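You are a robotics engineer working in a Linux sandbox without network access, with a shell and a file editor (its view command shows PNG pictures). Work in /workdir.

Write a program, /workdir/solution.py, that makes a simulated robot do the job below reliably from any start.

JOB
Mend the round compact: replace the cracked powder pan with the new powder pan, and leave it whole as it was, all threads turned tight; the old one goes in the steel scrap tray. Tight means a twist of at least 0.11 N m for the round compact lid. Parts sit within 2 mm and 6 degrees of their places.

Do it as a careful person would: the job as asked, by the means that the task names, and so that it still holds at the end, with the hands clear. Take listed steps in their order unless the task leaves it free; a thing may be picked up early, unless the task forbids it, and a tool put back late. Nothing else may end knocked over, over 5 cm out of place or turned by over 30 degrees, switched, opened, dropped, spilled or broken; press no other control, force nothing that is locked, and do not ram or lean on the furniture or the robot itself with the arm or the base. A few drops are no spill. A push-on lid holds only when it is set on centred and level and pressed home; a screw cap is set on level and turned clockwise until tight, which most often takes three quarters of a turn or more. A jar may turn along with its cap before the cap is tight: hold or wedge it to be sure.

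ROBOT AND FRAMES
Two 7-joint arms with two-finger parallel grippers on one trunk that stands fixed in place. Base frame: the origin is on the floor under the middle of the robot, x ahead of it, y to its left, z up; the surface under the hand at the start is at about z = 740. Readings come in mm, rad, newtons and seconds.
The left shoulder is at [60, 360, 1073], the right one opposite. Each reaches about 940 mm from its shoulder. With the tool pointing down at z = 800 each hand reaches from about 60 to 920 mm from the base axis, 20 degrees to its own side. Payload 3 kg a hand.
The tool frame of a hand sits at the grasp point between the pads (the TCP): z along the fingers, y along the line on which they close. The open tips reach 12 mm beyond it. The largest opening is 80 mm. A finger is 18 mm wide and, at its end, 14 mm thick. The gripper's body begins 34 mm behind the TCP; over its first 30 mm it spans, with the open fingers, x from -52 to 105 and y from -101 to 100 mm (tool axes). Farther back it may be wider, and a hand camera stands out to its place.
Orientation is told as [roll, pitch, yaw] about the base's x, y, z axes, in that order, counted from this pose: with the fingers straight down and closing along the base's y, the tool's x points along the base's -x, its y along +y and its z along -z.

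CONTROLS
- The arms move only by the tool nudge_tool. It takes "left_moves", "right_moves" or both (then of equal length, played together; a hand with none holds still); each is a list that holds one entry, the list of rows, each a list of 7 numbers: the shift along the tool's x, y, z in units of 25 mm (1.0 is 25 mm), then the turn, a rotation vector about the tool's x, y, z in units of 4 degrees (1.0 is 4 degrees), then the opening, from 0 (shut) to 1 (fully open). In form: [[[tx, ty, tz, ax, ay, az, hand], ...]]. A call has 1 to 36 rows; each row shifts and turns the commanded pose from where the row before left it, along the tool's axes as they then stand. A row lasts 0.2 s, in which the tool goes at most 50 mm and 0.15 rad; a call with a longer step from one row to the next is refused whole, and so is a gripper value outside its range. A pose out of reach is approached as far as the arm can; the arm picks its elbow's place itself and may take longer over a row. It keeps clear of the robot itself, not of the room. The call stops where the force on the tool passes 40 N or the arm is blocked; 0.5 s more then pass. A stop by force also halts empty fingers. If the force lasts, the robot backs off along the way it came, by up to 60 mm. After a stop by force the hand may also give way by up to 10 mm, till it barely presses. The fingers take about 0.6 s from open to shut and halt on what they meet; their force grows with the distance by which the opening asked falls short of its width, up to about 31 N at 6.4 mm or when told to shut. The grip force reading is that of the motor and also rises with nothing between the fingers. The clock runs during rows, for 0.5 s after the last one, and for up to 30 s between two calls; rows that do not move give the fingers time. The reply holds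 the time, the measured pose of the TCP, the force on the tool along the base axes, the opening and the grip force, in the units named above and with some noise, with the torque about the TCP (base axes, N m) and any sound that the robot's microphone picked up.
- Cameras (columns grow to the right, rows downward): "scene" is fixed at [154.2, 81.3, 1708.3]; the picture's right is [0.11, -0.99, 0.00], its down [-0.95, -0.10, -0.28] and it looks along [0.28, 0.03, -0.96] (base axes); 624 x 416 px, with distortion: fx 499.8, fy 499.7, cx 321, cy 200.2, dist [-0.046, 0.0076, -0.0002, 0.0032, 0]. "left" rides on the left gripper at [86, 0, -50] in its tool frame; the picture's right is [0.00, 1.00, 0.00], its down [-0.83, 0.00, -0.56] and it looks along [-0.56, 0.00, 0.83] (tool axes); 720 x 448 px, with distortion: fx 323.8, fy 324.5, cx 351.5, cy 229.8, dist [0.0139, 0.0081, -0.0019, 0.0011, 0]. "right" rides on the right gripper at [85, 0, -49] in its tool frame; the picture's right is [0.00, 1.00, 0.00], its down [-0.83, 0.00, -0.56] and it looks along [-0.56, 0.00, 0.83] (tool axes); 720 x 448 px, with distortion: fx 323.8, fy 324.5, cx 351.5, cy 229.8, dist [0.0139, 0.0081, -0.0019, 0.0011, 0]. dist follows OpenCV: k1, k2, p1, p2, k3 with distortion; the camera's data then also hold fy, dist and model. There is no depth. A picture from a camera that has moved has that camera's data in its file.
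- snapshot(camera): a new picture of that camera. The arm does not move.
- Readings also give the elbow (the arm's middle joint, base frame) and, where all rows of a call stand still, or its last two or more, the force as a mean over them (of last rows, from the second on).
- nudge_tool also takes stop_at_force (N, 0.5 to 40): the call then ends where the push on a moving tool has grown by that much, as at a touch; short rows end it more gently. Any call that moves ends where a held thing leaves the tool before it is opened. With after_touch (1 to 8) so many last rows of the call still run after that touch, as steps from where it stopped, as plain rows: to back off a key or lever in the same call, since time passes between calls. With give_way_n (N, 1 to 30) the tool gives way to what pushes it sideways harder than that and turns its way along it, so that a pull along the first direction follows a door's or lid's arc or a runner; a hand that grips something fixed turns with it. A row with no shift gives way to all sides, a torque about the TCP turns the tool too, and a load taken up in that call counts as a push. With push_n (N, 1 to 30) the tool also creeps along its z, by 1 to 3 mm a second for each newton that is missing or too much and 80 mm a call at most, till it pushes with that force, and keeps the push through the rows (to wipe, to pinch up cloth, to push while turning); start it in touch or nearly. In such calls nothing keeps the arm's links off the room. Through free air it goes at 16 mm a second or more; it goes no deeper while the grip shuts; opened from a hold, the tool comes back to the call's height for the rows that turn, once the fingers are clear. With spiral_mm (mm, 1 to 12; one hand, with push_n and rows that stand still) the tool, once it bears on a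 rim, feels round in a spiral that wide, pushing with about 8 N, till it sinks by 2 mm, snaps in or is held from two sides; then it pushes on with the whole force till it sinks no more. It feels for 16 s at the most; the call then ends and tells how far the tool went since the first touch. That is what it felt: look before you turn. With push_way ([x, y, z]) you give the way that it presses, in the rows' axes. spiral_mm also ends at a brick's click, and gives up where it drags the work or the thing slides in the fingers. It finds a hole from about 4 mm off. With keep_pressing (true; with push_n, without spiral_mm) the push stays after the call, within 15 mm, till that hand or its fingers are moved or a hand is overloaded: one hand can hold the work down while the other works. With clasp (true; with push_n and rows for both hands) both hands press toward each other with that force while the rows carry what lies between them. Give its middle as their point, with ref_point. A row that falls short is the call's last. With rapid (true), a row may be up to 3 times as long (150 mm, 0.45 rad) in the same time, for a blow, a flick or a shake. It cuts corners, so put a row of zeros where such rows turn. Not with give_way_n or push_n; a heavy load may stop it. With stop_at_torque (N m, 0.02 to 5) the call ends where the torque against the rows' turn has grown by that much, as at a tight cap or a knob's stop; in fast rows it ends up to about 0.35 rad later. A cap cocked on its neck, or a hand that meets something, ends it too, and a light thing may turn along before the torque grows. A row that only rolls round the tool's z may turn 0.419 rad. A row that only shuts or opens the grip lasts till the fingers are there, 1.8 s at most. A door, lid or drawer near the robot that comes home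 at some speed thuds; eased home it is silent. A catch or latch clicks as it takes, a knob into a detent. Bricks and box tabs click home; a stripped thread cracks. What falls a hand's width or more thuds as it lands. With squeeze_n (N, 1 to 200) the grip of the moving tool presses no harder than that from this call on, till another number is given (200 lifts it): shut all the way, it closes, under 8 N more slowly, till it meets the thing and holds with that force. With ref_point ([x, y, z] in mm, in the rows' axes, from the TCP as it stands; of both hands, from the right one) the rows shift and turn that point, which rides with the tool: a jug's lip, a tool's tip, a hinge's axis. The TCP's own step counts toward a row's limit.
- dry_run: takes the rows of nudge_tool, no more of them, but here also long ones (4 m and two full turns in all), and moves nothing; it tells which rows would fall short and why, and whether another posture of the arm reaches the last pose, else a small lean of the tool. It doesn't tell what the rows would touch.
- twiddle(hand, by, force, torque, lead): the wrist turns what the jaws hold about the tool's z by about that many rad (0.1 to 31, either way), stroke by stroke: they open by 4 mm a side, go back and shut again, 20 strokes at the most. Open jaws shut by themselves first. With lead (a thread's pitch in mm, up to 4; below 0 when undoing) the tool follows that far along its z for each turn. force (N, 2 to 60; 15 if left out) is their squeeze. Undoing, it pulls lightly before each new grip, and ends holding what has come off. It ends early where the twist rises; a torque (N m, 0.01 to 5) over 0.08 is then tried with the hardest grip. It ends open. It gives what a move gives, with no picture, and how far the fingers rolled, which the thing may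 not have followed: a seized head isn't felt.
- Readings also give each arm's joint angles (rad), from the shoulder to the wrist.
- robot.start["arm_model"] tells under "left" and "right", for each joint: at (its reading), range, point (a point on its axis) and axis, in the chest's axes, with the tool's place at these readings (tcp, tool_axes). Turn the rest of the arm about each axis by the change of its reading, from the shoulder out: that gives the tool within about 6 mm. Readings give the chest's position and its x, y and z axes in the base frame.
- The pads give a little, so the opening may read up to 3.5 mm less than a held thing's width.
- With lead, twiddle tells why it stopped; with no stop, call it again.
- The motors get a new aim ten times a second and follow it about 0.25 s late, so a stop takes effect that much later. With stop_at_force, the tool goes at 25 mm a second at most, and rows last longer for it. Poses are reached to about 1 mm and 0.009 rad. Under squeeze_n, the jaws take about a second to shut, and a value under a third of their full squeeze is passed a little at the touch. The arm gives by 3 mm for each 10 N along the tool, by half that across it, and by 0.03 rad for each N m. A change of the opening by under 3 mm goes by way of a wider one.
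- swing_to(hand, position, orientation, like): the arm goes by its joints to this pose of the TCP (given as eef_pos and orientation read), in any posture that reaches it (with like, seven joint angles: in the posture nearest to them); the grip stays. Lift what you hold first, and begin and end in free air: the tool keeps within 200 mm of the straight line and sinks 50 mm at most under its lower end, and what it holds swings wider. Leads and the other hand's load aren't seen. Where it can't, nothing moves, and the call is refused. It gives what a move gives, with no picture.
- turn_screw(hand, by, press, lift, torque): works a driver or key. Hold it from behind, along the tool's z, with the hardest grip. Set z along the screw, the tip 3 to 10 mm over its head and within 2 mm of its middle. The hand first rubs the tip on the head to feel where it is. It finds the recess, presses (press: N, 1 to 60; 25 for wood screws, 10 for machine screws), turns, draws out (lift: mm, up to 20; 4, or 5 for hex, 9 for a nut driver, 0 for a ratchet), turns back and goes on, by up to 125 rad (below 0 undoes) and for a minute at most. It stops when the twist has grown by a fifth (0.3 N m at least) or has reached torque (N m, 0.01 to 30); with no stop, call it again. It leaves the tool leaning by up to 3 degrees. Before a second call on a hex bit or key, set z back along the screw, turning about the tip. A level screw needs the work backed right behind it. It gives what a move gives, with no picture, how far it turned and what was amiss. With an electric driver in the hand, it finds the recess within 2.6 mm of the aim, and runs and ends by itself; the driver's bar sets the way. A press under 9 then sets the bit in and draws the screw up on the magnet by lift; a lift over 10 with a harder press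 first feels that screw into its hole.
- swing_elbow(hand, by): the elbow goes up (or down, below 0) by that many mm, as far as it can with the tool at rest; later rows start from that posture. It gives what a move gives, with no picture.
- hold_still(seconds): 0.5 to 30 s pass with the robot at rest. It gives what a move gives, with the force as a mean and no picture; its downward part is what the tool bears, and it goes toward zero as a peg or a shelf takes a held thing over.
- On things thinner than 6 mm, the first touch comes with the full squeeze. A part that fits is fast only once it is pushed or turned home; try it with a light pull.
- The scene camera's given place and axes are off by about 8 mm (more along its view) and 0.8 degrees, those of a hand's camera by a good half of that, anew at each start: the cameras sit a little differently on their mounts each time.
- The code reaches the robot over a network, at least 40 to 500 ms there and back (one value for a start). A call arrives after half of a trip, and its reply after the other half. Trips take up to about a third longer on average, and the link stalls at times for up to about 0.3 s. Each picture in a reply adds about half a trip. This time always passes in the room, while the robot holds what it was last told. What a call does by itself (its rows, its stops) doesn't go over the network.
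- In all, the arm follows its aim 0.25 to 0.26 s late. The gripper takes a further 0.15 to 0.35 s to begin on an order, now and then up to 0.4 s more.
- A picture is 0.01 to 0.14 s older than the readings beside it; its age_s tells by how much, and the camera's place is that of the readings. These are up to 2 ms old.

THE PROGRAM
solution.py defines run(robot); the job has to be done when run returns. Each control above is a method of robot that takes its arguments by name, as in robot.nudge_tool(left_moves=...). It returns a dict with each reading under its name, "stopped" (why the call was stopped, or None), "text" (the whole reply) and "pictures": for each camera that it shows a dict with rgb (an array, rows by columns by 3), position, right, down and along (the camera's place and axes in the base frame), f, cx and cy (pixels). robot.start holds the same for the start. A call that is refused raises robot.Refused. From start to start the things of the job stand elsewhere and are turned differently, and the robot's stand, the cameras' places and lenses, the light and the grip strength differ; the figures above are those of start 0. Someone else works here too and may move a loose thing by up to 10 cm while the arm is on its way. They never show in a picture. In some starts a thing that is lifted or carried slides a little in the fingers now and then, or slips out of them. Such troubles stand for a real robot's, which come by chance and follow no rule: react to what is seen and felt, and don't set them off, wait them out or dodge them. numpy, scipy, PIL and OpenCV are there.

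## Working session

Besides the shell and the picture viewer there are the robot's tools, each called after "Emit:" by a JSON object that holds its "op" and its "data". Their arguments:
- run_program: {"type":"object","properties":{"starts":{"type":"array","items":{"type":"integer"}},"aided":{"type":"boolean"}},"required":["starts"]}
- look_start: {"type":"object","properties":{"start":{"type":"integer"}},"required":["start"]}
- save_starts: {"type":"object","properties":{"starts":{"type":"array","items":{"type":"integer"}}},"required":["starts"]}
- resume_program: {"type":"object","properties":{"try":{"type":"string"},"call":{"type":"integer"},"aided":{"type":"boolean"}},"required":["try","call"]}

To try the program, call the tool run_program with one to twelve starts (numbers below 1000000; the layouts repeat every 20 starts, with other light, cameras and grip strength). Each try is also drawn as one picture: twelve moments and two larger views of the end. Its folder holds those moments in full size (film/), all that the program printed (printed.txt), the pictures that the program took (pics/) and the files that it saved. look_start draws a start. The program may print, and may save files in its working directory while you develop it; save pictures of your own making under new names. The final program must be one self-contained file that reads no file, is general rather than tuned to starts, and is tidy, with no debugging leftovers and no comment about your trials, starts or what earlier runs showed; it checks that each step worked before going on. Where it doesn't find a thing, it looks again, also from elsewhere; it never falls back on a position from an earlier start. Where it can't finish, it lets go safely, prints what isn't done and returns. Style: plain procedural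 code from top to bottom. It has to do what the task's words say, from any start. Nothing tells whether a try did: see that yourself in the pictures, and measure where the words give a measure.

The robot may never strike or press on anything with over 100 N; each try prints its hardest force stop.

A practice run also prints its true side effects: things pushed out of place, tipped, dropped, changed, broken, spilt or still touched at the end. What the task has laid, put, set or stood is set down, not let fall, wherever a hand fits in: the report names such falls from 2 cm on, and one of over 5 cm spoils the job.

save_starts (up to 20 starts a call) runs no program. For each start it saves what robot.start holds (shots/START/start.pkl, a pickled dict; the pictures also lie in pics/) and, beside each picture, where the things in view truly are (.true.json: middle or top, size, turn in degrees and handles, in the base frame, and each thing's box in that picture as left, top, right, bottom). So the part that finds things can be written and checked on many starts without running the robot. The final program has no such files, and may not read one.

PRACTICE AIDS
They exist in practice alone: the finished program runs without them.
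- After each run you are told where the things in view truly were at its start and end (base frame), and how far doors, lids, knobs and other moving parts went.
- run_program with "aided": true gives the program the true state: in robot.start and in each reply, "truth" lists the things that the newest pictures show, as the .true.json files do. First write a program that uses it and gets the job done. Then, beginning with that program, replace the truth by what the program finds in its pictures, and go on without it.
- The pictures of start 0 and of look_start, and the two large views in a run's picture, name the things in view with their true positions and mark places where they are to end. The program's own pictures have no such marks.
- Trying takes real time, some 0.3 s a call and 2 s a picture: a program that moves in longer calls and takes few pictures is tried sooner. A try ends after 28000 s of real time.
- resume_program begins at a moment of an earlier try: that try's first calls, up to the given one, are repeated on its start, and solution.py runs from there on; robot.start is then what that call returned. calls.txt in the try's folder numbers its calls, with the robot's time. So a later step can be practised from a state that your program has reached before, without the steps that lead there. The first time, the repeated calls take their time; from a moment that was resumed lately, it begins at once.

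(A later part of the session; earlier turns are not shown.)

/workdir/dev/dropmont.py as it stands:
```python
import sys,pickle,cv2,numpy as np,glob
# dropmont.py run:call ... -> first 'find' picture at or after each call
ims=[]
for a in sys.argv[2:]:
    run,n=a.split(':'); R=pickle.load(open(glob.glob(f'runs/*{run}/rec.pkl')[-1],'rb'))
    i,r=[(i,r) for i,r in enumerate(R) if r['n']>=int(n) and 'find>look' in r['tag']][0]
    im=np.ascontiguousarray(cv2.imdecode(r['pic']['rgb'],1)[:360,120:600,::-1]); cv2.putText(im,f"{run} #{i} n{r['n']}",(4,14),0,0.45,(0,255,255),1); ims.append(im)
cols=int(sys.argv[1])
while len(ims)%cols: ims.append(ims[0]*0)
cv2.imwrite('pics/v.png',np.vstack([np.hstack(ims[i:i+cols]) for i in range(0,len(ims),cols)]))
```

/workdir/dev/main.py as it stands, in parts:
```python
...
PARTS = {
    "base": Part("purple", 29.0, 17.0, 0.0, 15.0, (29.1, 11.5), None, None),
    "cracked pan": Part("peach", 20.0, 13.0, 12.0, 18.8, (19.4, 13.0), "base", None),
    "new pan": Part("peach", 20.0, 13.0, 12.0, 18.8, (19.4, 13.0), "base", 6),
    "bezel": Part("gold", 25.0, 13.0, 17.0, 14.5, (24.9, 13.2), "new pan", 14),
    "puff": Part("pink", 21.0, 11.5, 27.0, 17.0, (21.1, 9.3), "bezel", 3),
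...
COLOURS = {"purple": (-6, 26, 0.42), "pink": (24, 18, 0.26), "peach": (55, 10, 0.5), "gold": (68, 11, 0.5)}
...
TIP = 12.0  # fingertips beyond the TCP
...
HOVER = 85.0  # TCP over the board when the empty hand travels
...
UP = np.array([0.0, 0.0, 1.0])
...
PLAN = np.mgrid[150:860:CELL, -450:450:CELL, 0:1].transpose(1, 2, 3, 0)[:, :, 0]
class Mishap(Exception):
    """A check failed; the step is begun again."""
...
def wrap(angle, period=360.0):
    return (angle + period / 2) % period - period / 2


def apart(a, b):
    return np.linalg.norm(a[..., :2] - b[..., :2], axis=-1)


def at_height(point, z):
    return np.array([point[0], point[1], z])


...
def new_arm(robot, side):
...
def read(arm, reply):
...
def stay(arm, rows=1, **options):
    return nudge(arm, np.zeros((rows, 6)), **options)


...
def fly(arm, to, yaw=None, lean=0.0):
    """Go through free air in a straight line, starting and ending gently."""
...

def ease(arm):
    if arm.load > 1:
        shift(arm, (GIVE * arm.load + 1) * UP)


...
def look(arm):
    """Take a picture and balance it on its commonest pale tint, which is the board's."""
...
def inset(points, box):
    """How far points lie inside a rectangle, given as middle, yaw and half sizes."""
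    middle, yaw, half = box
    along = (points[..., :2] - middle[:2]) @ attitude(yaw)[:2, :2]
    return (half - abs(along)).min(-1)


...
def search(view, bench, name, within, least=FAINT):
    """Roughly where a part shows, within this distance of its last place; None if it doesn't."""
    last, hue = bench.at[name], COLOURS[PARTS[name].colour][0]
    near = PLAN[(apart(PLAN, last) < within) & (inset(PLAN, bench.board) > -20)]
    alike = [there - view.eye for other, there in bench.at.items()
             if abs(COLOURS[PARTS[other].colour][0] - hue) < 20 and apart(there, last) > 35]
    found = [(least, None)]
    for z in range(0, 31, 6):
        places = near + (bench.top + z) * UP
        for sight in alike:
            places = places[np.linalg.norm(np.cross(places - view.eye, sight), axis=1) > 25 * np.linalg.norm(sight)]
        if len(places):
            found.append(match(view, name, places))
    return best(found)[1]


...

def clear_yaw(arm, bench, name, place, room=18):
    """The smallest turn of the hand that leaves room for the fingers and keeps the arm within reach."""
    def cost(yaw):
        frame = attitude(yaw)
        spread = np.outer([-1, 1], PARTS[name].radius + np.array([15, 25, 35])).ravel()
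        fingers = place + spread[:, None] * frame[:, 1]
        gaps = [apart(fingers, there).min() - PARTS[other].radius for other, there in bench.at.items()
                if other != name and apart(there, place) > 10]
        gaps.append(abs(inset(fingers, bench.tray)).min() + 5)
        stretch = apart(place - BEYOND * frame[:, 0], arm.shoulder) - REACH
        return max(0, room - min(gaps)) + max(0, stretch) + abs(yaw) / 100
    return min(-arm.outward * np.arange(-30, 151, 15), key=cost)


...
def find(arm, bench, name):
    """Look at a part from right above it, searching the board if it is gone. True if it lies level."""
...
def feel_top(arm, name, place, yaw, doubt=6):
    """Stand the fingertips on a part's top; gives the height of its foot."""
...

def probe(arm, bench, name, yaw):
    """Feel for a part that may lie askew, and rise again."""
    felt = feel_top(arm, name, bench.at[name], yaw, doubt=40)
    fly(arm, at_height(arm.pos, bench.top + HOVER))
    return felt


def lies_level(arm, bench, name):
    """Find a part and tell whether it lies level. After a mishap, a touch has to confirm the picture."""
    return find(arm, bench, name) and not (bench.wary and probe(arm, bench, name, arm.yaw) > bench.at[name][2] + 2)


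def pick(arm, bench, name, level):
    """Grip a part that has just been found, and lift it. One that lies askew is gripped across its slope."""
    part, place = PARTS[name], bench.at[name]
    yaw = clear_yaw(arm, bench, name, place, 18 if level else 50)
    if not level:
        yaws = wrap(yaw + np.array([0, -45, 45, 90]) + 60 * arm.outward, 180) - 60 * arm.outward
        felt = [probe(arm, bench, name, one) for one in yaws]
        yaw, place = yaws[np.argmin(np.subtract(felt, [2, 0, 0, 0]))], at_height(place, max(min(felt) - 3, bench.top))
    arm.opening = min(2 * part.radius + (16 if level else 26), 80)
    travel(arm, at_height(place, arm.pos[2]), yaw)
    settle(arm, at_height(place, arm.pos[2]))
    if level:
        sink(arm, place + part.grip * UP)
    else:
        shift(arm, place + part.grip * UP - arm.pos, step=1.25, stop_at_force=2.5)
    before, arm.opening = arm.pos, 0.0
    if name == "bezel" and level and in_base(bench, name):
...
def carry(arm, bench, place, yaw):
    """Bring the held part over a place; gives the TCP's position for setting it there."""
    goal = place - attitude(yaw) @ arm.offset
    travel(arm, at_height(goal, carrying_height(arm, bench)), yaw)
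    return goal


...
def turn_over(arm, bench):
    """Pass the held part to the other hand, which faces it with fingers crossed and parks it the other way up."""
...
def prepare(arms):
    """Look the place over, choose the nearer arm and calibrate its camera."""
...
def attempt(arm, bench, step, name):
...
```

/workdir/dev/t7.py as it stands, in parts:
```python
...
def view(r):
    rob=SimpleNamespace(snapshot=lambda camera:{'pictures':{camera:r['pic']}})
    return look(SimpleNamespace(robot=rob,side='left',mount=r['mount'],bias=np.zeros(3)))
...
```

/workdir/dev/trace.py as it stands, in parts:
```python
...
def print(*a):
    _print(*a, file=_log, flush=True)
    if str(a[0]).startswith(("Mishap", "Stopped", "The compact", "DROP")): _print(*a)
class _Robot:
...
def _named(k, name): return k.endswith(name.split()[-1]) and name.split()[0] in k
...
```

```bash
cd /workdir; show(){ awk -v a=$2 '{ if ($1 ~ /^[0-9]+$/) n=$1; if (n>=a-1) print; if (n>a && $0 ~ /^Mishap|park>/) exit }' runs/038_start$1/trace.txt | grep "truth\|touch\|pick>stay\|pick>shift\|Mishap\|note\|picture" | sed -e 's/stopped in row \([0-9]*\).*/STOP\1/; s/[a-z_]*>take_off>//; s/feel_top>touch>shift//; s/ F \[.*\] T [-0-9.]*//' | cut -c1-120; echo; }; show 140 515; show 142 269; show 153 294; show 149 500; show 141 233; show 148 143; show 145 344
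```

```text
      truth new powder pan [423.0, 8.0, 771.0] tilt 51
   515 lies_level>find>look picture 59
   518 lies_level>find>look picture 60
   521 lies_level>find>look picture 61
   523 lies_level>find>look picture 62
   526 lies_level>find>look picture 63
   529 lies_level>find>look picture 64
   532 lies_level>find>look picture 65
   538 pick>probe> 1156.2 [419.5, 7.3, 798.9] 0 w 26.2 0.0 STOP22
   544 pick>probe> 1170.3 [421.4, 6.6, 788.5] -45 w 26.2 0.5 STOP31
   552 pick>probe> 1188.1 [419.8, 8.0, 788.3] -135 w 26.1 0.0 STOP31
   558 pick>probe> 1203.0 [420.6, 7.3, 784.4] -90 w 26.0 0.4 STOP35
   561 pick>shift 1213.2 [420.3, 7.9, 793.9] -90 w 66.1 0.1
   562 pick>shift 1216.6 [420.6, 8.0, 778.7] -90 w 66.1 0.0
   563 pick>stay 1218.2 [423.1, 7.1, 784.7] -90 w 20.7 20.3
Mishap: the fingers closed to 21 mm, which isn't the new pan.

      truth gold bezel [574.0, 31.0, 770.0] tilt 31
   269 lies_level>find>look picture 39
   271 lies_level>find>look picture 40
      note bezel [574.8  32.2 752.2] err [0.8 1.2 4.2]
   281 lies_level>probe> 563.4 [575.1, 31.5, 793.5] 15 w 33.9 0.0 STOP22
   286 pick>probe> 574.3 [574.9, 31.9, 793.4] 15 w 33.9 0.4 STOP22
   290 pick>probe> 586.0 [574.6, 32.1, 791.9] -30 w 33.9 0.1 STOP23
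   294 pick>probe> 599.2 [575.3, 32.1, 795.1] -120 w 33.9 0.1 STOP21
   298 pick>probe> 610.5 [575.6, 32.4, 794.8] -76 w 33.9 0.0 STOP21
   304 pick>shift 627.4 [575.5, 32.4, 794.0] 15 w 76.4 0.0
   305 pick>shift 630.5 [575.8, 31.0, 779.8] 15 w 76.4 0.1
   306 pick>stay 632.1 [575.9, 31.0, 780.0] 15 w 0.1 27.9
Mishap: the fingers closed to 0 mm, which isn't the bezel.

      truth gold bezel [610.0, -166.0, 770.0] tilt 31
   294 lies_level>find>look picture 42
   296 lies_level>find>look picture 43
   298 lies_level>find>look picture 44
   300 lies_level>find>look picture 45
   304 pick>probe> 572.0 [606.8, -167.0, 798.3] 15 w 34.3 0.1 STOP22
   309 pick>probe> 583.4 [607.9, -167.1, 797.9] -30 w 34.3 0.0 STOP23
   315 pick>probe> 598.3 [607.3, -167.3, 795.0] 60 w 34.3 0.0 STOP26
   319 pick>probe> 610.4 [607.5, -167.1, 789.2] 105 w 34.3 0.1 STOP30
   324 pick>shift 622.4 [607.3, -167.6, 794.6] 105 w 76.6 0.0
   325 pick>shift 624.3 [607.4, -167.2, 789.3] 105 w 76.6 0.1 STOP6
   326 pick>stay 626.0 [607.3, -167.2, 789.5] 105 w 0.0 19.6
Mishap: the fingers closed to 0 mm, which isn't the bezel.

      truth new powder pan [429.0, -87.0, 769.0] tilt 37
   500 lies_level>find>look picture 43
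   502 lies_level>find>look picture 44
   509 pick>probe> 1043.6 [427.5, -87.5, 792.5] 30 w 25.9 0.0 STOP28
   516 pick>probe> 1058.6 [426.9, -87.2, 792.8] -15 w 25.9 0.2 STOP29
   526 pick>probe> 1079.5 [427.9, -86.7, 782.4] 75 w 25.9 0.1 STOP36
   538 pick>probe> 1100.5 [427.5, -87.2, 781.8] 120 w 25.9 0.0 STOP36
   542 pick>shift 1111.8 [426.6, -87.2, 794.0] 120 w 65.9 0.1
   543 pick>shift 1115.8 [425.8, -87.3, 776.0] 120 w 65.9 0.1 STOP16
   544 pick>stay 1118.0 [426.7, -87.3, 783.9] 120 w 21.7 34.0
Mishap: the fingers closed to 22 mm, which isn't the new pan.

      truth new powder pan [388.0, 28.0, 769.0] tilt 39
   233 lies_level>find>look picture 29
   235 lies_level>find>look picture 30
   239 pick>probe> 492.0 [392.4, 30.5, 788.8] 60 w 26.0 0.1 STOP26
   243 pick>probe> 504.7 [393.0, 30.1, 783.9] 15 w 26.0 0.0 STOP30
   249 pick>probe> 519.5 [393.2, 30.8, 794.1] 105 w 26.0 0.0 STOP22
   253 pick>probe> 536.6 [392.6, 29.6, 782.4] -30 w 26.0 0.0 STOP31
   256 pick>shift 546.9 [393.4, 30.2, 794.3] -30 w 66.1 0.1
   257 pick>shift 550.9 [392.8, 29.8, 776.2] -30 w 66.1 0.2 STOP16
   258 pick>stay 552.5 [392.8, 29.4, 776.6] -30 w 6.1 28.0
Mishap: the fingers closed to 6 mm, which isn't the new pan.

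      truth cracked powder pan [618.0, -71.0, 767.0] tilt 30
   143 scrap>find_tray>look picture 21
   146 scrap>lies_level>find>look picture 22
   148 scrap>lies_level>find>look picture 23
      note cracked pan [618.9 -73.2 764.2] err [ 0.9 -2.2 15.2]
   154 scrap>lies_level>probe> 309.1 [619.4, -73.1, 791.2] 105 w 25.8 0.0 STOP35
   159 scrap>pick>stay 323.2 [619.1, -73.4, 782.7] 0 w 0.0 25.8
Mishap: the fingers closed to 0 mm, which isn't the cracked pan.

      truth round compact base [493.0, 39.0, 760.0] tilt 0
      truth new powder pan [494.0, 40.0, 770.0] tilt 0
      truth powder puff [492.0, 43.0, 786.0] tilt 7
      truth gold bezel [493.0, 39.0, 776.0] tilt 0
      truth round compact lid [521.0, -6.0, 783.0] tilt 42
   344 close>lies_level>find>look picture 46
      note lid [515.   -4.2 766.3] err [-6.   1.8 21.3]
   350 close>lies_level>probe> 579.2 [514.8, -4.9, 825.4] -45 w 26.1 0.1 STOP10
   355 close>pick>probe> 592.2 [513.8, -3.3, 815.7] -150 w 26.1 0.0 STOP20
   364 close>pick>probe> 608.9 [516.1, -4.7, 822.5] -15 w 26.1 0.0 STOP14
   369 close>pick>probe> 621.1 [516.8, -4.1, 818.1] -105 w 26.1 0.1 STOP19
   373 close>pick>probe> 630.1 [515.8, -4.5, 819.2] -61 w 26.1 0.0 STOP17
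   377 close>pick>shift 643.9 [514.8, -4.7, 803.6] -150 w 79.7 0.0 STOP31
   378 close>pick>stay 645.6 [514.8, -4.7, 803.9] -150 w 0.0 28.1
Mishap: the fingers closed to 0 mm, which isn't the lid.
```

```bash
cd /workdir; awk '{ if ($1 ~ /^[0-9]+$/) n=$1; if (n>=137 && n<=215) print }' runs/038_start143/trace.txt | grep "truth\|touch\|sink\|pick>stay\|pick>shift\|Mishap\|note\|picture" | sed -e 's/stopped in row \([0-9]*\).*/STOP\1/; s/take_off>//; s/feel_top>touch>shift//; s/ F \[.*\] T [-0-9.]*//' | cut -c1-120; python3 dev/dropmont.py 3 038_start143:138 038_start157:191 038_start148:112 038_start140:515 038_start153:294 038_start149:69
```

```text
      truth gold bezel [441.0, 28.0, 774.0] tilt 44
   138 lies_level>find>look picture 18
   141 lies_level>find>look picture 19
   144 lies_level>find>look picture 20
   147 lies_level>find>look picture 21
   149 lies_level>find>look picture 22
   152 lies_level>find>look picture 23
   155 lies_level>find>look picture 24
   157 lies_level>find>look picture 25
   159 lies_level>find>look picture 26
   161 lies_level>find>look picture 27
   163 lies_level>find>look picture 28
   165 pick>probe>feel_top>sink>shift 354.5 [622.5, 140.6, 816.6] 0 w 34.1 0.0
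   166 pick>probe> 362.5 [622.6, 140.1, 774.1] 0 w 34.1 0.1
   167 pick>probe> 367.5 [622.3, 140.5, 752.4] 0 w 34.1 0.0 STOP20
   170 pick>probe>feel_top>sink>shift 374.6 [622.0, 140.1, 817.3] -45 w 34.1 0.0
   171 pick>probe> 382.7 [622.2, 140.3, 774.0] -45 w 34.1 0.1
   172 pick>probe> 384.6 [622.0, 140.4, 770.1] -45 w 34.1 0.0 STOP5
   175 pick>probe>feel_top>sink>shift 393.5 [622.3, 140.2, 817.4] -135 w 34.1 0.2
   176 pick>probe> 401.6 [622.8, 140.5, 773.6] -135 w 34.1 0.0
   177 pick>probe> 403.9 [622.7, 140.5, 767.5] -135 w 34.1 0.0 STOP8
   180 pick>probe>feel_top>sink>shift 411.1 [623.0, 140.5, 819.3] -90 w 34.1 0.1 STOP7
Mishap: something is in the hand's way.
   183 lies_level>find>look picture 29
   186 lies_level>find>look picture 30
   189 lies_level>find>look picture 31
   191 lies_level>find>look picture 32
   194 lies_level>find>look picture 33
   197 lies_level>find>look picture 34
   199 lies_level>find>look picture 35
   201 lies_level>find>look picture 36
   203 lies_level>find>look picture 37
   205 lies_level>find>look picture 38
   207 lies_level>find>look picture 39
   209 lies_level>find>look picture 40
Mishap: the bezel wasn't found.
   212 lies_level>find>look picture 41
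   215 lies_level>find>look picture 42
```

View /workdir/pics/v.png

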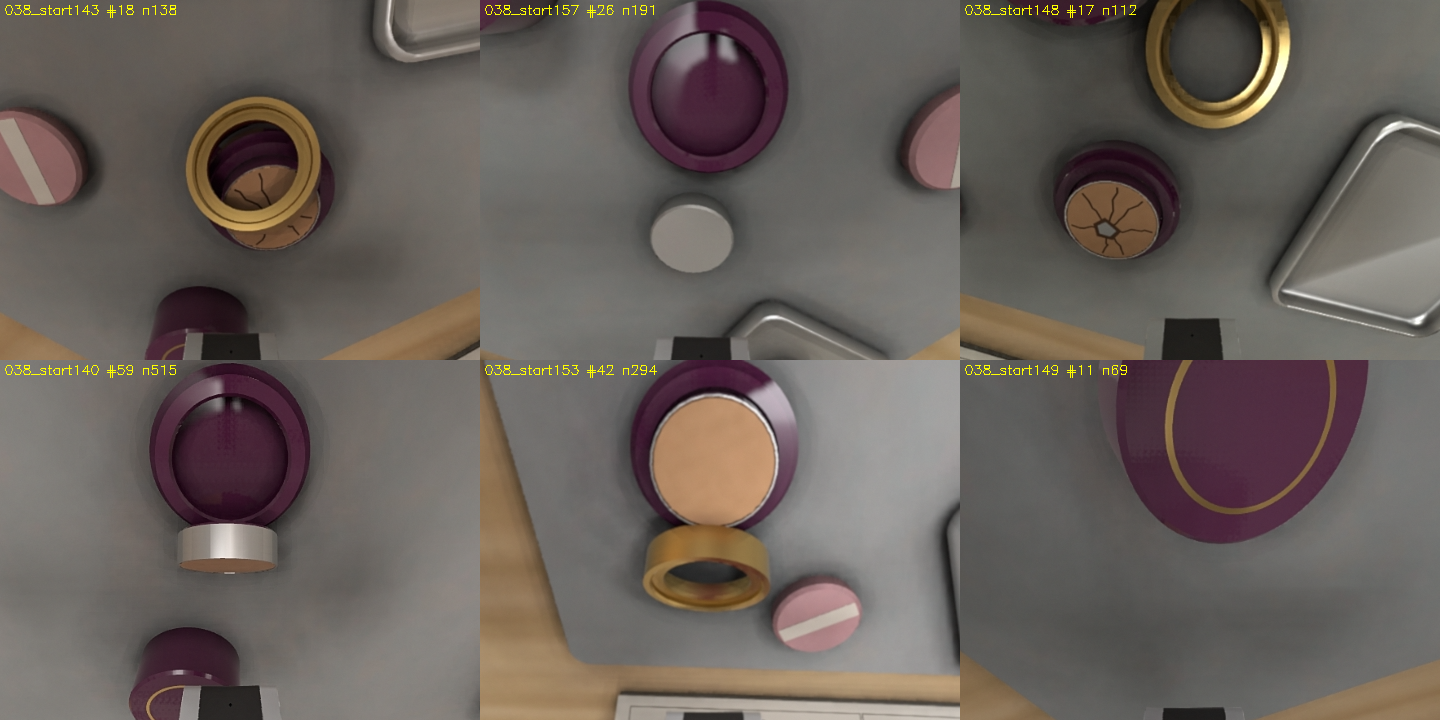

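```bash
cd /workdir; python3 - <<'E'
s=open('dev/main.py').read()
def rep(a,b):
    global s
    assert s.count(a)==1,(s.count(a),a)
    s=s.replace(a,b)
rep('''    last, hue = bench.at[name], COLOURS[PARTS[name].colour][0]
    near = PLAN[(apart(PLAN, last) < within) & (inset(PLAN, bench.board) > -20)]
    alike = [there - view.eye for other, there in bench.at.items()
             if abs(COLOURS[PARTS[other].colour][0] - hue) < 20 and apart(there, last) > 35]
    found = [(least, None)]
    for z in range(0, 31, 6):
        places = near + (bench.top + z) * UP
        for sight in alike:
            places = places[np.linalg.norm(np.cross(places - view.eye, sight), axis=1) > 25 * np.linalg.norm(sight)]
''','''    last, found = bench.at[name], [(least, None)]
    near = PLAN[(apart(PLAN, last) < within) & (inset(PLAN, bench.board) > -20)]
    others = [(there - view.eye, 25 if PARTS[other].colour == PARTS[name].colour else 8)
              for other, there in bench.at.items()
              if apart(there, last) > 35 and abs(COLOURS[PARTS[other].colour][0] - COLOURS[PARTS[name].colour][0]) < 20]
    for z in range(0, 31, 6):
        places = near + (bench.top + z) * UP
        for sight, gap in others:  # leave out what is in line with another part of a like colour
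            places = places[np.linalg.norm(np.cross(places - view.eye, sight), axis=1) > gap * np.linalg.norm(sight)]
''')
rep('''def clear_yaw(arm, bench, name, place, room=18):
    """The smallest turn of the hand that leaves room for the fingers and keeps the arm within reach."""
''','''def clear_yaw(arm, bench, name, place, level=True):
    """The smallest turn of the hand that leaves room for the fingers and keeps the arm within reach.

    For a part askew it is the turn with the most room, which lies across the slope off what the part leans on.
    """
''')
rep('''                if other != name and apart(there, place) > 10]''','''                if other != name and (apart(there, place) > 10 or not level)]''')
rep('''max(0, room - min(gaps))''','''max(0, (18 if level else 50) - min(gaps))''')
rep('''def probe(arm, bench, name, yaw):''','''def probe(arm, bench, name):''')
rep('''    felt = feel_top(arm, name, bench.at[name], yaw, doubt=40)''','''    felt = feel_top(arm, name, bench.at[name], clear_yaw(arm, bench, name, bench.at[name], False), doubt=40)''')
rep('''    return find(arm, bench, name) and not (bench.wary and probe(arm, bench, name, arm.yaw) > bench.at[name][2] + 2)
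''','''    before = dict(bench.at)
    level = find(arm, bench, name)
    if level and bench.wary and probe(arm, bench, name) > bench.at[name][2] + 1.5:
        level, bench.at = False, {**before, name: bench.at[name]}
    return level
''')
rep('''    """Grip a part that has just been found, and lift it. One that lies askew is gripped across its slope."""
    part, place = PARTS[name], bench.at[name]
    yaw = clear_yaw(arm, bench, name, place, 18 if level else 50)
    if not level:
        yaws = wrap(yaw + np.array([0, -45, 45, 90]) + 60 * arm.outward, 180) - 60 * arm.outward
        felt = [probe(arm, bench, name, one) for one in yaws]
        yaw, place = yaws[np.argmin(np.subtract(felt, [2, 0, 0, 0]))], at_height(place, max(min(felt) - 3, bench.top))
''','''    """Grip a part that has just been found, and lift it. One askew is gripped low, unless it lies on another."""
    part, place = PARTS[name], bench.at[name]
    yaw = clear_yaw(arm, bench, name, place, level)
    if not level:
        on_top = any(apart(there, place) < PARTS[other].radius for other, there in bench.at.items() if other != name)
        lowest = bench.top + TIP + 3 - part.grip
        place = at_height(place, max(probe(arm, bench, name) - 6, lowest) if on_top else lowest)
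''')
rep('''        ease(arm)
        raise Mishap(f"the {name} stands {proud:.1f} mm too high")''','''        ease(arm)
        if name == "bezel":  # it looks much the same upside down
            turn_over(arm, bench)
        raise Mishap(f"the {name} stands {proud:.1f} mm too high")''')
open('dev/main.py','w').write(s)
E
awk 'length>120' dev/main.py
cat > dev/exp2.py <<'E'

REPS = {"new pan": 3, "bezel": 3, "puff": 3, "lid": 3}
def _truth(name): return [x for k, x in _T.items() if _named(k, name)][0]
def run(robot):
    robot = _Robot(robot); rng = np.random.default_rng(int(robot.start["left_eef_pos"][0] * 10) + SEED)
    try:
        arm, bench = prepare([new_arm(robot, side) for side in ("left", "right")])
        for name in ("lid", "puff", "bezel"): attempt(arm, bench, take_off, name)
        attempt(arm, bench, scrap, "cracked pan")
        for name, count in REPS.items():
            for _ in range(count):
                pick(arm, bench, name, find(arm, bench, name))
                a, d = rng.uniform(0, 6.28), rng.uniform(8, 30) + PARTS[name].radius - 18
                carry(arm, bench, bench.at["base"] + d * np.array([np.cos(a), np.sin(a), 0]), arm.yaw)
                arm.opening, arm.held = arm.width + 12, None; stay(arm, 3); bench.wary = True
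                bench.at[name] = at_height(arm.pos + [*rng.uniform(-15, 15, 2), 0], bench.top)
                fly(arm, at_height(arm.pos, bench.top + HOVER)); fly(arm, arm.pos + [55, 0, 30]); look(arm)
                t = _truth(name); n0 = robot.n
                msg = f"DROP {name} off {apart(np.array(t['centre']), np.array(_truth('base')['centre'])):.0f} z {t['centre'][2]:.0f} tilt {t['tilt']} call {n0}"
                print(msg)
                attempt(arm, bench, take_off, name)
                if _truth(name)["tilt"] > 3: print("DROP ends with tilt", _truth(name)["tilt"])
            attempt(arm, bench, close if name == "lid" else put_in, name)
        print("The compact is done")
    except (Mishap, robot.Refused) as e: print("Stopped", e)
    finally: pickle.dump(_rec, open("rec.pkl", "wb"))
SEED = 0
E
cat dev/main.py dev/trace.py dev/exp2.py > solution.py
```

```text
(no output)
```

Emit:
{"op": "run_program", "data": {"starts": [140,142,148,149,153,157], "aided": true}}

```text
start 140: the program ran to its end; ended at 281 s after 155 calls; force stops 0; side effects: none; picture: runs/039_start140/film.png
truly, at the start (base frame, mm): round compact base middle [388.0, 12.0, 760.0], turned -129.0 degrees; new powder pan middle [397.0, 104.0, 758.0], turned 2.0 degrees; round compact lid middle [388.0, 12.0, 780.0], turned -129.0 degrees; scrap tray top [504.0, 231.0, 756.0], turned -90.0 degrees; steel scrap tray middle [504.0, 231.0, 759.0], turned -90.0 degrees; compact leaflet middle [739.0, 70.0, 873.0], turned -96.0 degrees; repairs work board middle [434.0, 66.0, 746.0], turned -90.0 degrees
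truly, at the end (base frame, mm): round compact base middle [389.0, 10.0, 760.0], turned -126.0 degrees; new powder pan middle [448.0, 148.0, 758.0], turned -2.0 degrees; powder puff middle [488.0, -21.0, 757.0], turned -111.0 degrees; gold bezel middle [496.0, 82.0, 758.0], turned -156.0 degrees; round compact lid middle [411.0, -91.0, 768.0], turned 78.0 degrees; cracked powder pan middle [501.0, 230.0, 762.0], turned -171.0 degrees; repairs work board middle [434.0, 66.0, 746.0], turned -90.0 degrees; steel scrap tray middle [504.0, 231.0, 759.0], turned -90.0 degrees; compact leaflet middle [739.0, 70.0, 873.0], turned -96.0 degrees; pink face cloth middle [356.0, -665.0, 761.0]; black sock tray middle [585.0, -425.0, 757.0], turned -90.0 degrees; white guest towel middle [546.0, -650.0, 757.0]
Stopped the fingers closed to 0 mm, which isn't the new pan

start 142: the program ran to its end; ended at 671 s after 331 calls; force stops 0; side effects: none; picture: runs/039_start142/film.png
truly, at the start (base frame, mm): round compact base middle [531.0, 46.0, 760.0], turned -104.0 degrees; new powder pan middle [444.0, 7.0, 758.0], turned 17.0 degrees; round compact lid middle [531.0, 46.0, 780.0], turned -104.0 degrees; scrap tray top [561.0, 179.0, 756.0], turned -91.0 degrees; steel scrap tray middle [561.0, 179.0, 759.0], turned -91.0 degrees; repairs work board middle [489.0, 15.0, 746.0], turned -91.0 degrees; compact leaflet middle [795.0, 55.0, 873.0], turned -95.0 degrees; black sock tray middle [635.0, -475.0, 757.0], turned -90.0 degrees
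truly, at the end (base frame, mm): round compact base middle [534.0, 41.0, 760.0], turned -100.0 degrees; new powder pan middle [594.0, 14.0, 758.0], turned 120.0 degrees; powder puff middle [431.0, 105.0, 757.0], turned -114.0 degrees; gold bezel middle [441.0, -100.0, 758.0], turned -130.0 degrees; round compact lid middle [602.0, -104.0, 768.0], turned 165.0 degrees; cracked powder pan middle [560.0, 179.0, 762.0], turned -160.0 degrees; scrap tray top [561.0, 178.0, 756.0], turned -91.0 degrees; repairs work board middle [489.0, 14.0, 746.0], turned -91.0 degrees; steel scrap tray middle [561.0, 178.0, 759.0], turned -91.0 degrees; compact leaflet middle [795.0, 55.0, 873.0], turned -95.0 degrees; pink face cloth middle [406.0, -715.0, 761.0]; black sock tray middle [635.0, -475.0, 757.0], turned -90.0 degrees; white guest towel middle [596.0, -700.0, 757.0]
DROP new pan off 66 z 758 tilt 180 call 162
Mishap: the new pan wasn't found.
Mishap: the new pan wasn't found.
Mishap: the new pan wasn't found.
Mishap: the new pan wasn't found.
Mishap: the new pan wasn't found.
Mishap: the new pan wasn't found.
Mishap: the new pan wasn't found.
Mishap: the new pan wasn't found.
Stopped the new pan wasn't found

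start 148: the program ran to its end; ended at 2330 s after 1137 calls; force stops 0; side effects: none; picture: runs/039_start148/film.png
truly, at the start (base frame, mm): round compact base middle [645.0, -150.0, 760.0], turned -46.0 degrees; new powder pan middle [504.0, -288.0, 758.0], turned 9.0 degrees; round compact lid middle [645.0, -150.0, 780.0], turned -46.0 degrees; scrap tray top [596.0, -9.0, 756.0], turned 12.0 degrees; steel scrap tray middle [596.0, -9.0, 759.0], turned 12.0 degrees; repairs work board middle [584.0, -67.0, 746.0], turned -86.0 degrees; compact leaflet middle [922.0, -47.0, 873.0], turned -91.0 degrees; black sock tray middle [735.0, -525.0, 757.0], turned -90.0 degrees
truly, at the end (base frame, mm): round compact base middle [647.0, -147.0, 760.0], turned -41.0 degrees; new powder pan middle [647.0, -147.0, 770.0], turned -149.0 degrees; powder puff middle [464.0, -34.0, 757.0], turned -38.0 degrees; gold bezel middle [472.0, -38.0, 766.0], turned -16.0 degrees; round compact lid middle [562.0, -206.0, 768.0], turned -169.0 degrees; cracked powder pan middle [592.0, -11.0, 762.0], turned -72.0 degrees; scrap tray top [596.0, -9.0, 756.0], turned 12.0 degrees; repairs work board middle [584.0, -66.0, 746.0], turned -86.0 degrees; steel scrap tray middle [596.0, -9.0, 759.0], turned 12.0 degrees; compact leaflet middle [922.0, -47.0, 873.0], turned -91.0 degrees
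DROP new pan off 33 z 771 tilt 52 call 155
DROP new pan off 22 z 775 tilt 0 call 202
DROP new pan off 33 z 771 tilt 50 call 253
DROP bezel off 69 z 765 tilt 163 call 347
Mishap: the bezel doesn't come to lie on the board.
Mishap: the bezel doesn't come to lie on the board.
Mishap: the bezel doesn't come to lie on the board.
Mishap: the bezel doesn't come to lie on the board.
Mishap: the bezel doesn't come to lie on the board.
Mishap: the bezel doesn't come to lie on the board.
Mishap: the bezel doesn't come to lie on the board.
Mishap: the bezel doesn't come to lie on the board.
Stopped the bezel doesn't come to lie on the board

start 149: the program ran to its end; ended at 650 s after 343 calls; force stops 0; side effects: none; picture: runs/039_start149/film.png
truly, at the start (base frame, mm): round compact base middle [459.0, -77.0, 760.0], turned -42.0 degrees; new powder pan middle [380.0, -64.0, 758.0], turned 177.0 degrees; round compact lid middle [459.0, -77.0, 780.0], turned -42.0 degrees; scrap tray top [423.0, 57.0, 756.0], turned -54.0 degrees; black sock tray middle [635.0, -475.0, 757.0], turned -90.0 degrees; compact leaflet middle [826.0, 34.0, 873.0], turned -71.0 degrees; repairs work board middle [477.0, -22.0, 746.0], turned -89.0 degrees; steel scrap tray middle [423.0, 57.0, 759.0], turned -54.0 degrees
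truly, at the end (base frame, mm): round compact base middle [463.0, -74.0, 760.0], turned -39.0 degrees; new powder pan middle [399.0, -74.0, 758.0], turned -6.0 degrees; powder puff middle [444.0, -175.0, 757.0], turned -38.0 degrees; gold bezel middle [554.0, -30.0, 758.0], turned -24.0 degrees; round compact lid middle [544.0, -134.0, 768.0], turned -166.0 degrees; cracked powder pan middle [420.0, 58.0, 762.0], turned -53.0 degrees; scrap tray top [423.0, 57.0, 756.0], turned -54.0 degrees; repairs work board middle [477.0, -22.0, 746.0], turned -89.0 degrees; steel scrap tray middle [423.0, 57.0, 759.0], turned -54.0 degrees; compact leaflet middle [826.0, 34.0, 873.0], turned -71.0 degrees
DROP new pan off 64 z 758 tilt 180 call 175
Mishap: the new pan wasn't found.
Mishap: the new pan wasn't found.
Mishap: the new pan wasn't found.
Mishap: the new pan wasn't found.
Mishap: the new pan wasn't found.
Mishap: the new pan wasn't found.
Mishap: the new pan wasn't found.
Mishap: the new pan wasn't found.
Stopped the new pan wasn't found

start 153: the program ran to its end; ended at 622 s after 324 calls; force stops 0; side effects: none; picture: runs/039_start153/film.png
truly, at the start (base frame, mm): round compact base middle [563.0, -164.0, 760.0], turned -51.0 degrees; new powder pan middle [484.0, 23.0, 758.0], turned 135.0 degrees; round compact lid middle [563.0, -164.0, 780.0], turned -51.0 degrees; scrap tray top [612.0, 4.0, 756.0], turned 117.0 degrees; black sock tray middle [685.0, -475.0, 757.0], turned -90.0 degrees; repairs work board middle [526.0, -9.0, 746.0], turned -92.0 degrees; steel scrap tray middle [612.0, 4.0, 759.0], turned 117.0 degrees
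truly, at the end (base frame, mm): round compact base middle [565.0, -162.0, 760.0], turned -46.0 degrees; new powder pan middle [607.0, -157.0, 772.0], turned 100.0 degrees; powder puff middle [640.0, -113.0, 757.0], turned -63.0 degrees; gold bezel middle [412.0, -178.0, 758.0], turned -46.0 degrees; round compact lid middle [479.0, -107.0, 768.0], turned -173.0 degrees; cracked powder pan middle [609.0, 2.0, 762.0], turned -61.0 degrees; scrap tray top [612.0, 4.0, 756.0], turned 117.0 degrees; repairs work board middle [526.0, -9.0, 746.0], turned -92.0 degrees; steel scrap tray middle [612.0, 4.0, 759.0], turned 117.0 degrees; compact leaflet middle [823.0, -19.0, 873.0], turned -93.0 degrees
DROP new pan off 42 z 772 tilt 90 call 152
Mishap: the new pan wasn't found.
Mishap: the new pan wasn't found.
Mishap: the new pan wasn't found.
Mishap: the new pan wasn't found.
Mishap: the new pan wasn't found.
Mishap: the new pan wasn't found.
Mishap: the new pan wasn't found.
Mishap: the new pan wasn't found.
Stopped the new pan wasn't found

start 157: the program ran to its end; ended at 2573 s after 1191 calls; force stops 0; side effects: none; picture: runs/039_start157/film.png
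truly, at the start (base frame, mm): round compact base middle [377.0, 29.0, 760.0], turned -109.0 degrees; new powder pan middle [515.0, -26.0, 758.0], turned -12.0 degrees; round compact lid middle [377.0, 29.0, 780.0], turned -109.0 degrees; scrap tray top [514.0, 163.0, 756.0], turned -92.0 degrees; compact leaflet middle [734.0, -88.0, 873.0], turned -88.0 degrees; repairs work board middle [438.0, 1.0, 746.0], turned -92.0 degrees; steel scrap tray middle [514.0, 163.0, 759.0], turned -92.0 degrees; black sock tray middle [585.0, -475.0, 757.0], turned -90.0 degrees
truly, at the end (base frame, mm): round compact base middle [380.0, 28.0, 760.0], turned -104.0 degrees; powder puff middle [380.0, 27.0, 785.0], turned 22.0 degrees; gold bezel middle [380.0, 28.0, 776.0], turned -75.0 degrees; round compact lid middle [342.0, 122.0, 768.0], turned 129.0 degrees; cracked powder pan middle [512.0, 162.0, 762.0], turned -150.0 degrees; scrap tray top [514.0, 163.0, 756.0], turned -92.0 degrees; repairs work board middle [438.0, 1.0, 746.0], turned -92.0 degrees; steel scrap tray middle [514.0, 163.0, 759.0], turned -92.0 degrees; compact leaflet middle [734.0, -88.0, 873.0], turned -88.0 degrees; black sock tray middle [585.0, -475.0, 757.0], turned -90.0 degrees; pink face cloth middle [356.0, -715.0, 761.0]; white guest towel middle [546.0, -700.0, 757.0]
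DROP new pan off 1 z 770 tilt 0 call 155
DROP new pan off 14 z 775 tilt 0 call 201
DROP new pan off 33 z 770 tilt 49 call 253
DROP bezel off 32 z 772 tilt 36 call 349
DROP bezel off 20 z 774 tilt 43 call 399
DROP bezel off 20 z 774 tilt 44 call 451
DROP puff off 14 z 788 tilt 0 call 537
DROP puff off 62 z 757 tilt 180 call 589
DROP ends with tilt 180
DROP puff off 18 z 788 tilt 180 call 640
DROP ends with tilt 180
Mishap: the puff doesn't sit right.
Mishap: the puff doesn't sit right.
Mishap: the puff doesn't sit right.
Mishap: the puff doesn't sit right.
Mishap: the puff doesn't sit right.
Mishap: the puff doesn't sit right.
Mishap: the puff doesn't sit right.
Mishap: the puff doesn't sit right.
Stopped the puff doesn't sit right
```

```bash
cd /workdir; awk '{ if ($1 ~ /^[0-9]+$/) n=$1; if (n>=346 && n<=420) print }' runs/039_start148/trace.txt | grep "truth\|touch\|sink\|pick>stay\|pick>shift\|Mishap\|note\|picture" | sed -e 's/stopped in row \([0-9]*\).*/STOP\1/; s/take_off>//; s/feel_top>touch>shift//; s/ F \[.*\] T [-0-9.]*//' | cut -c1-120; python3 dev/dropmont.py 3 039_start148:347 039_start148:372 039_start157:589 039_start142:162 039_start149:175 039_start153:152
```

```text
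      truth gold bezel [716.0, -146.0, 765.0] tilt 163
   347 look picture 51
   349 lies_level>find>look picture 52
   351 lies_level>find>look picture 53
      note bezel [ 719.3 -145.2  752.1] err [3.3 0.8 3.1]
   353 lies_level>probe>feel_top>sink>shift 726.5 [720.2, -145.2, 817.2] 30 w 33.7 0.1
   354 lies_level>probe>feel_top>sink>settle>shift 727.4 [719.1, -145.1, 817.1] 30 w 33.7 0.0
   355 lies_level>probe> 733.1 [719.5, -145.7, 790.5] 30 w 33.7 0.0 STOP25
   358 pick>shift 743.8 [719.0, -145.3, 792.9] 30 w 76.5 0.0
   359 pick>shift 748.6 [719.5, -144.9, 769.6] 30 w 76.5 0.0
   360 pick>stay 750.6 [719.5, -145.0, 769.7] 30 w 50.1 32.5
   364 park>set_down>touch>shift 762.9 [488.6, -134.9, 769.7] 0 w 50.1 32.6 STOP10
      truth powder puff [476.0, -141.0, 757.0] tilt 0
      truth gold bezel [481.0, -134.0, 766.0] tilt 165
   369 park>set_down>release>look picture 54
   372 lies_level>find>look picture 55
      note bezel [ 482.8 -133.8  752.1] err [1.8 0.2 1.1]
   374 lies_level>probe>feel_top>sink>shift 776.8 [481.7, -133.2, 816.6] 0 w 34.1 0.0
   375 lies_level>probe>feel_top>sink>settle>shift 777.9 [483.5, -134.6, 816.7] 0 w 34.1 0.0
   376 lies_level>probe>feel_top>sink>settle>shift 779.0 [483.5, -132.9, 816.7] 0 w 34.1 0.1
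   377 lies_level>probe>feel_top>sink>settle>shift 779.9 [482.8, -133.9, 816.7] 0 w 34.1 0.0
   378 lies_level>probe> 785.7 [481.8, -134.2, 790.0] 0 w 34.1 0.2 STOP25
   382 pick>shift 797.9 [481.0, -135.3, 793.3] 0 w 75.9 0.0
   383 pick>shift 802.6 [481.5, -134.6, 769.4] 0 w 75.9 0.0
   384 pick>stay 804.5 [481.4, -134.4, 770.3] 0 w 49.9 33.1
   388 park>set_down>touch>shift 813.0 [487.1, -134.8, 770.2] 0 w 49.9 32.8 STOP9
      truth powder puff [483.0, -140.0, 757.0] tilt 0
      truth gold bezel [487.0, -135.0, 767.0] tilt 170
   393 park>set_down>release>look picture 56
   396 lies_level>find>look picture 57
   400 pick>shift 834.1 [486.8, -136.7, 792.7] -15 w 75.5 0.0
   401 pick>shift 838.7 [486.8, -136.8, 769.6] -15 w 75.5 0.0
   402 pick>stay 840.9 [486.9, -136.4, 770.4] -15 w 48.9 32.7
   406 park>set_down>touch>shift 849.8 [487.6, -133.8, 770.3] 0 w 48.9 32.4 STOP10
      truth powder puff [485.0, -139.0, 757.0] tilt 0
      truth gold bezel [488.0, -134.0, 767.0] tilt 173
   411 park>set_down>release>look picture 58
   414 lies_level>find>look picture 59
   417 pick>shift 870.4 [484.9, -131.4, 794.0] -15 w 76.4 0.1
   418 pick>shift 875.4 [486.3, -132.1, 768.4] -15 w 76.4 0.0
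   419 pick>stay 877.3 [486.3, -132.1, 768.7] -15 w 49.9 33.2
```

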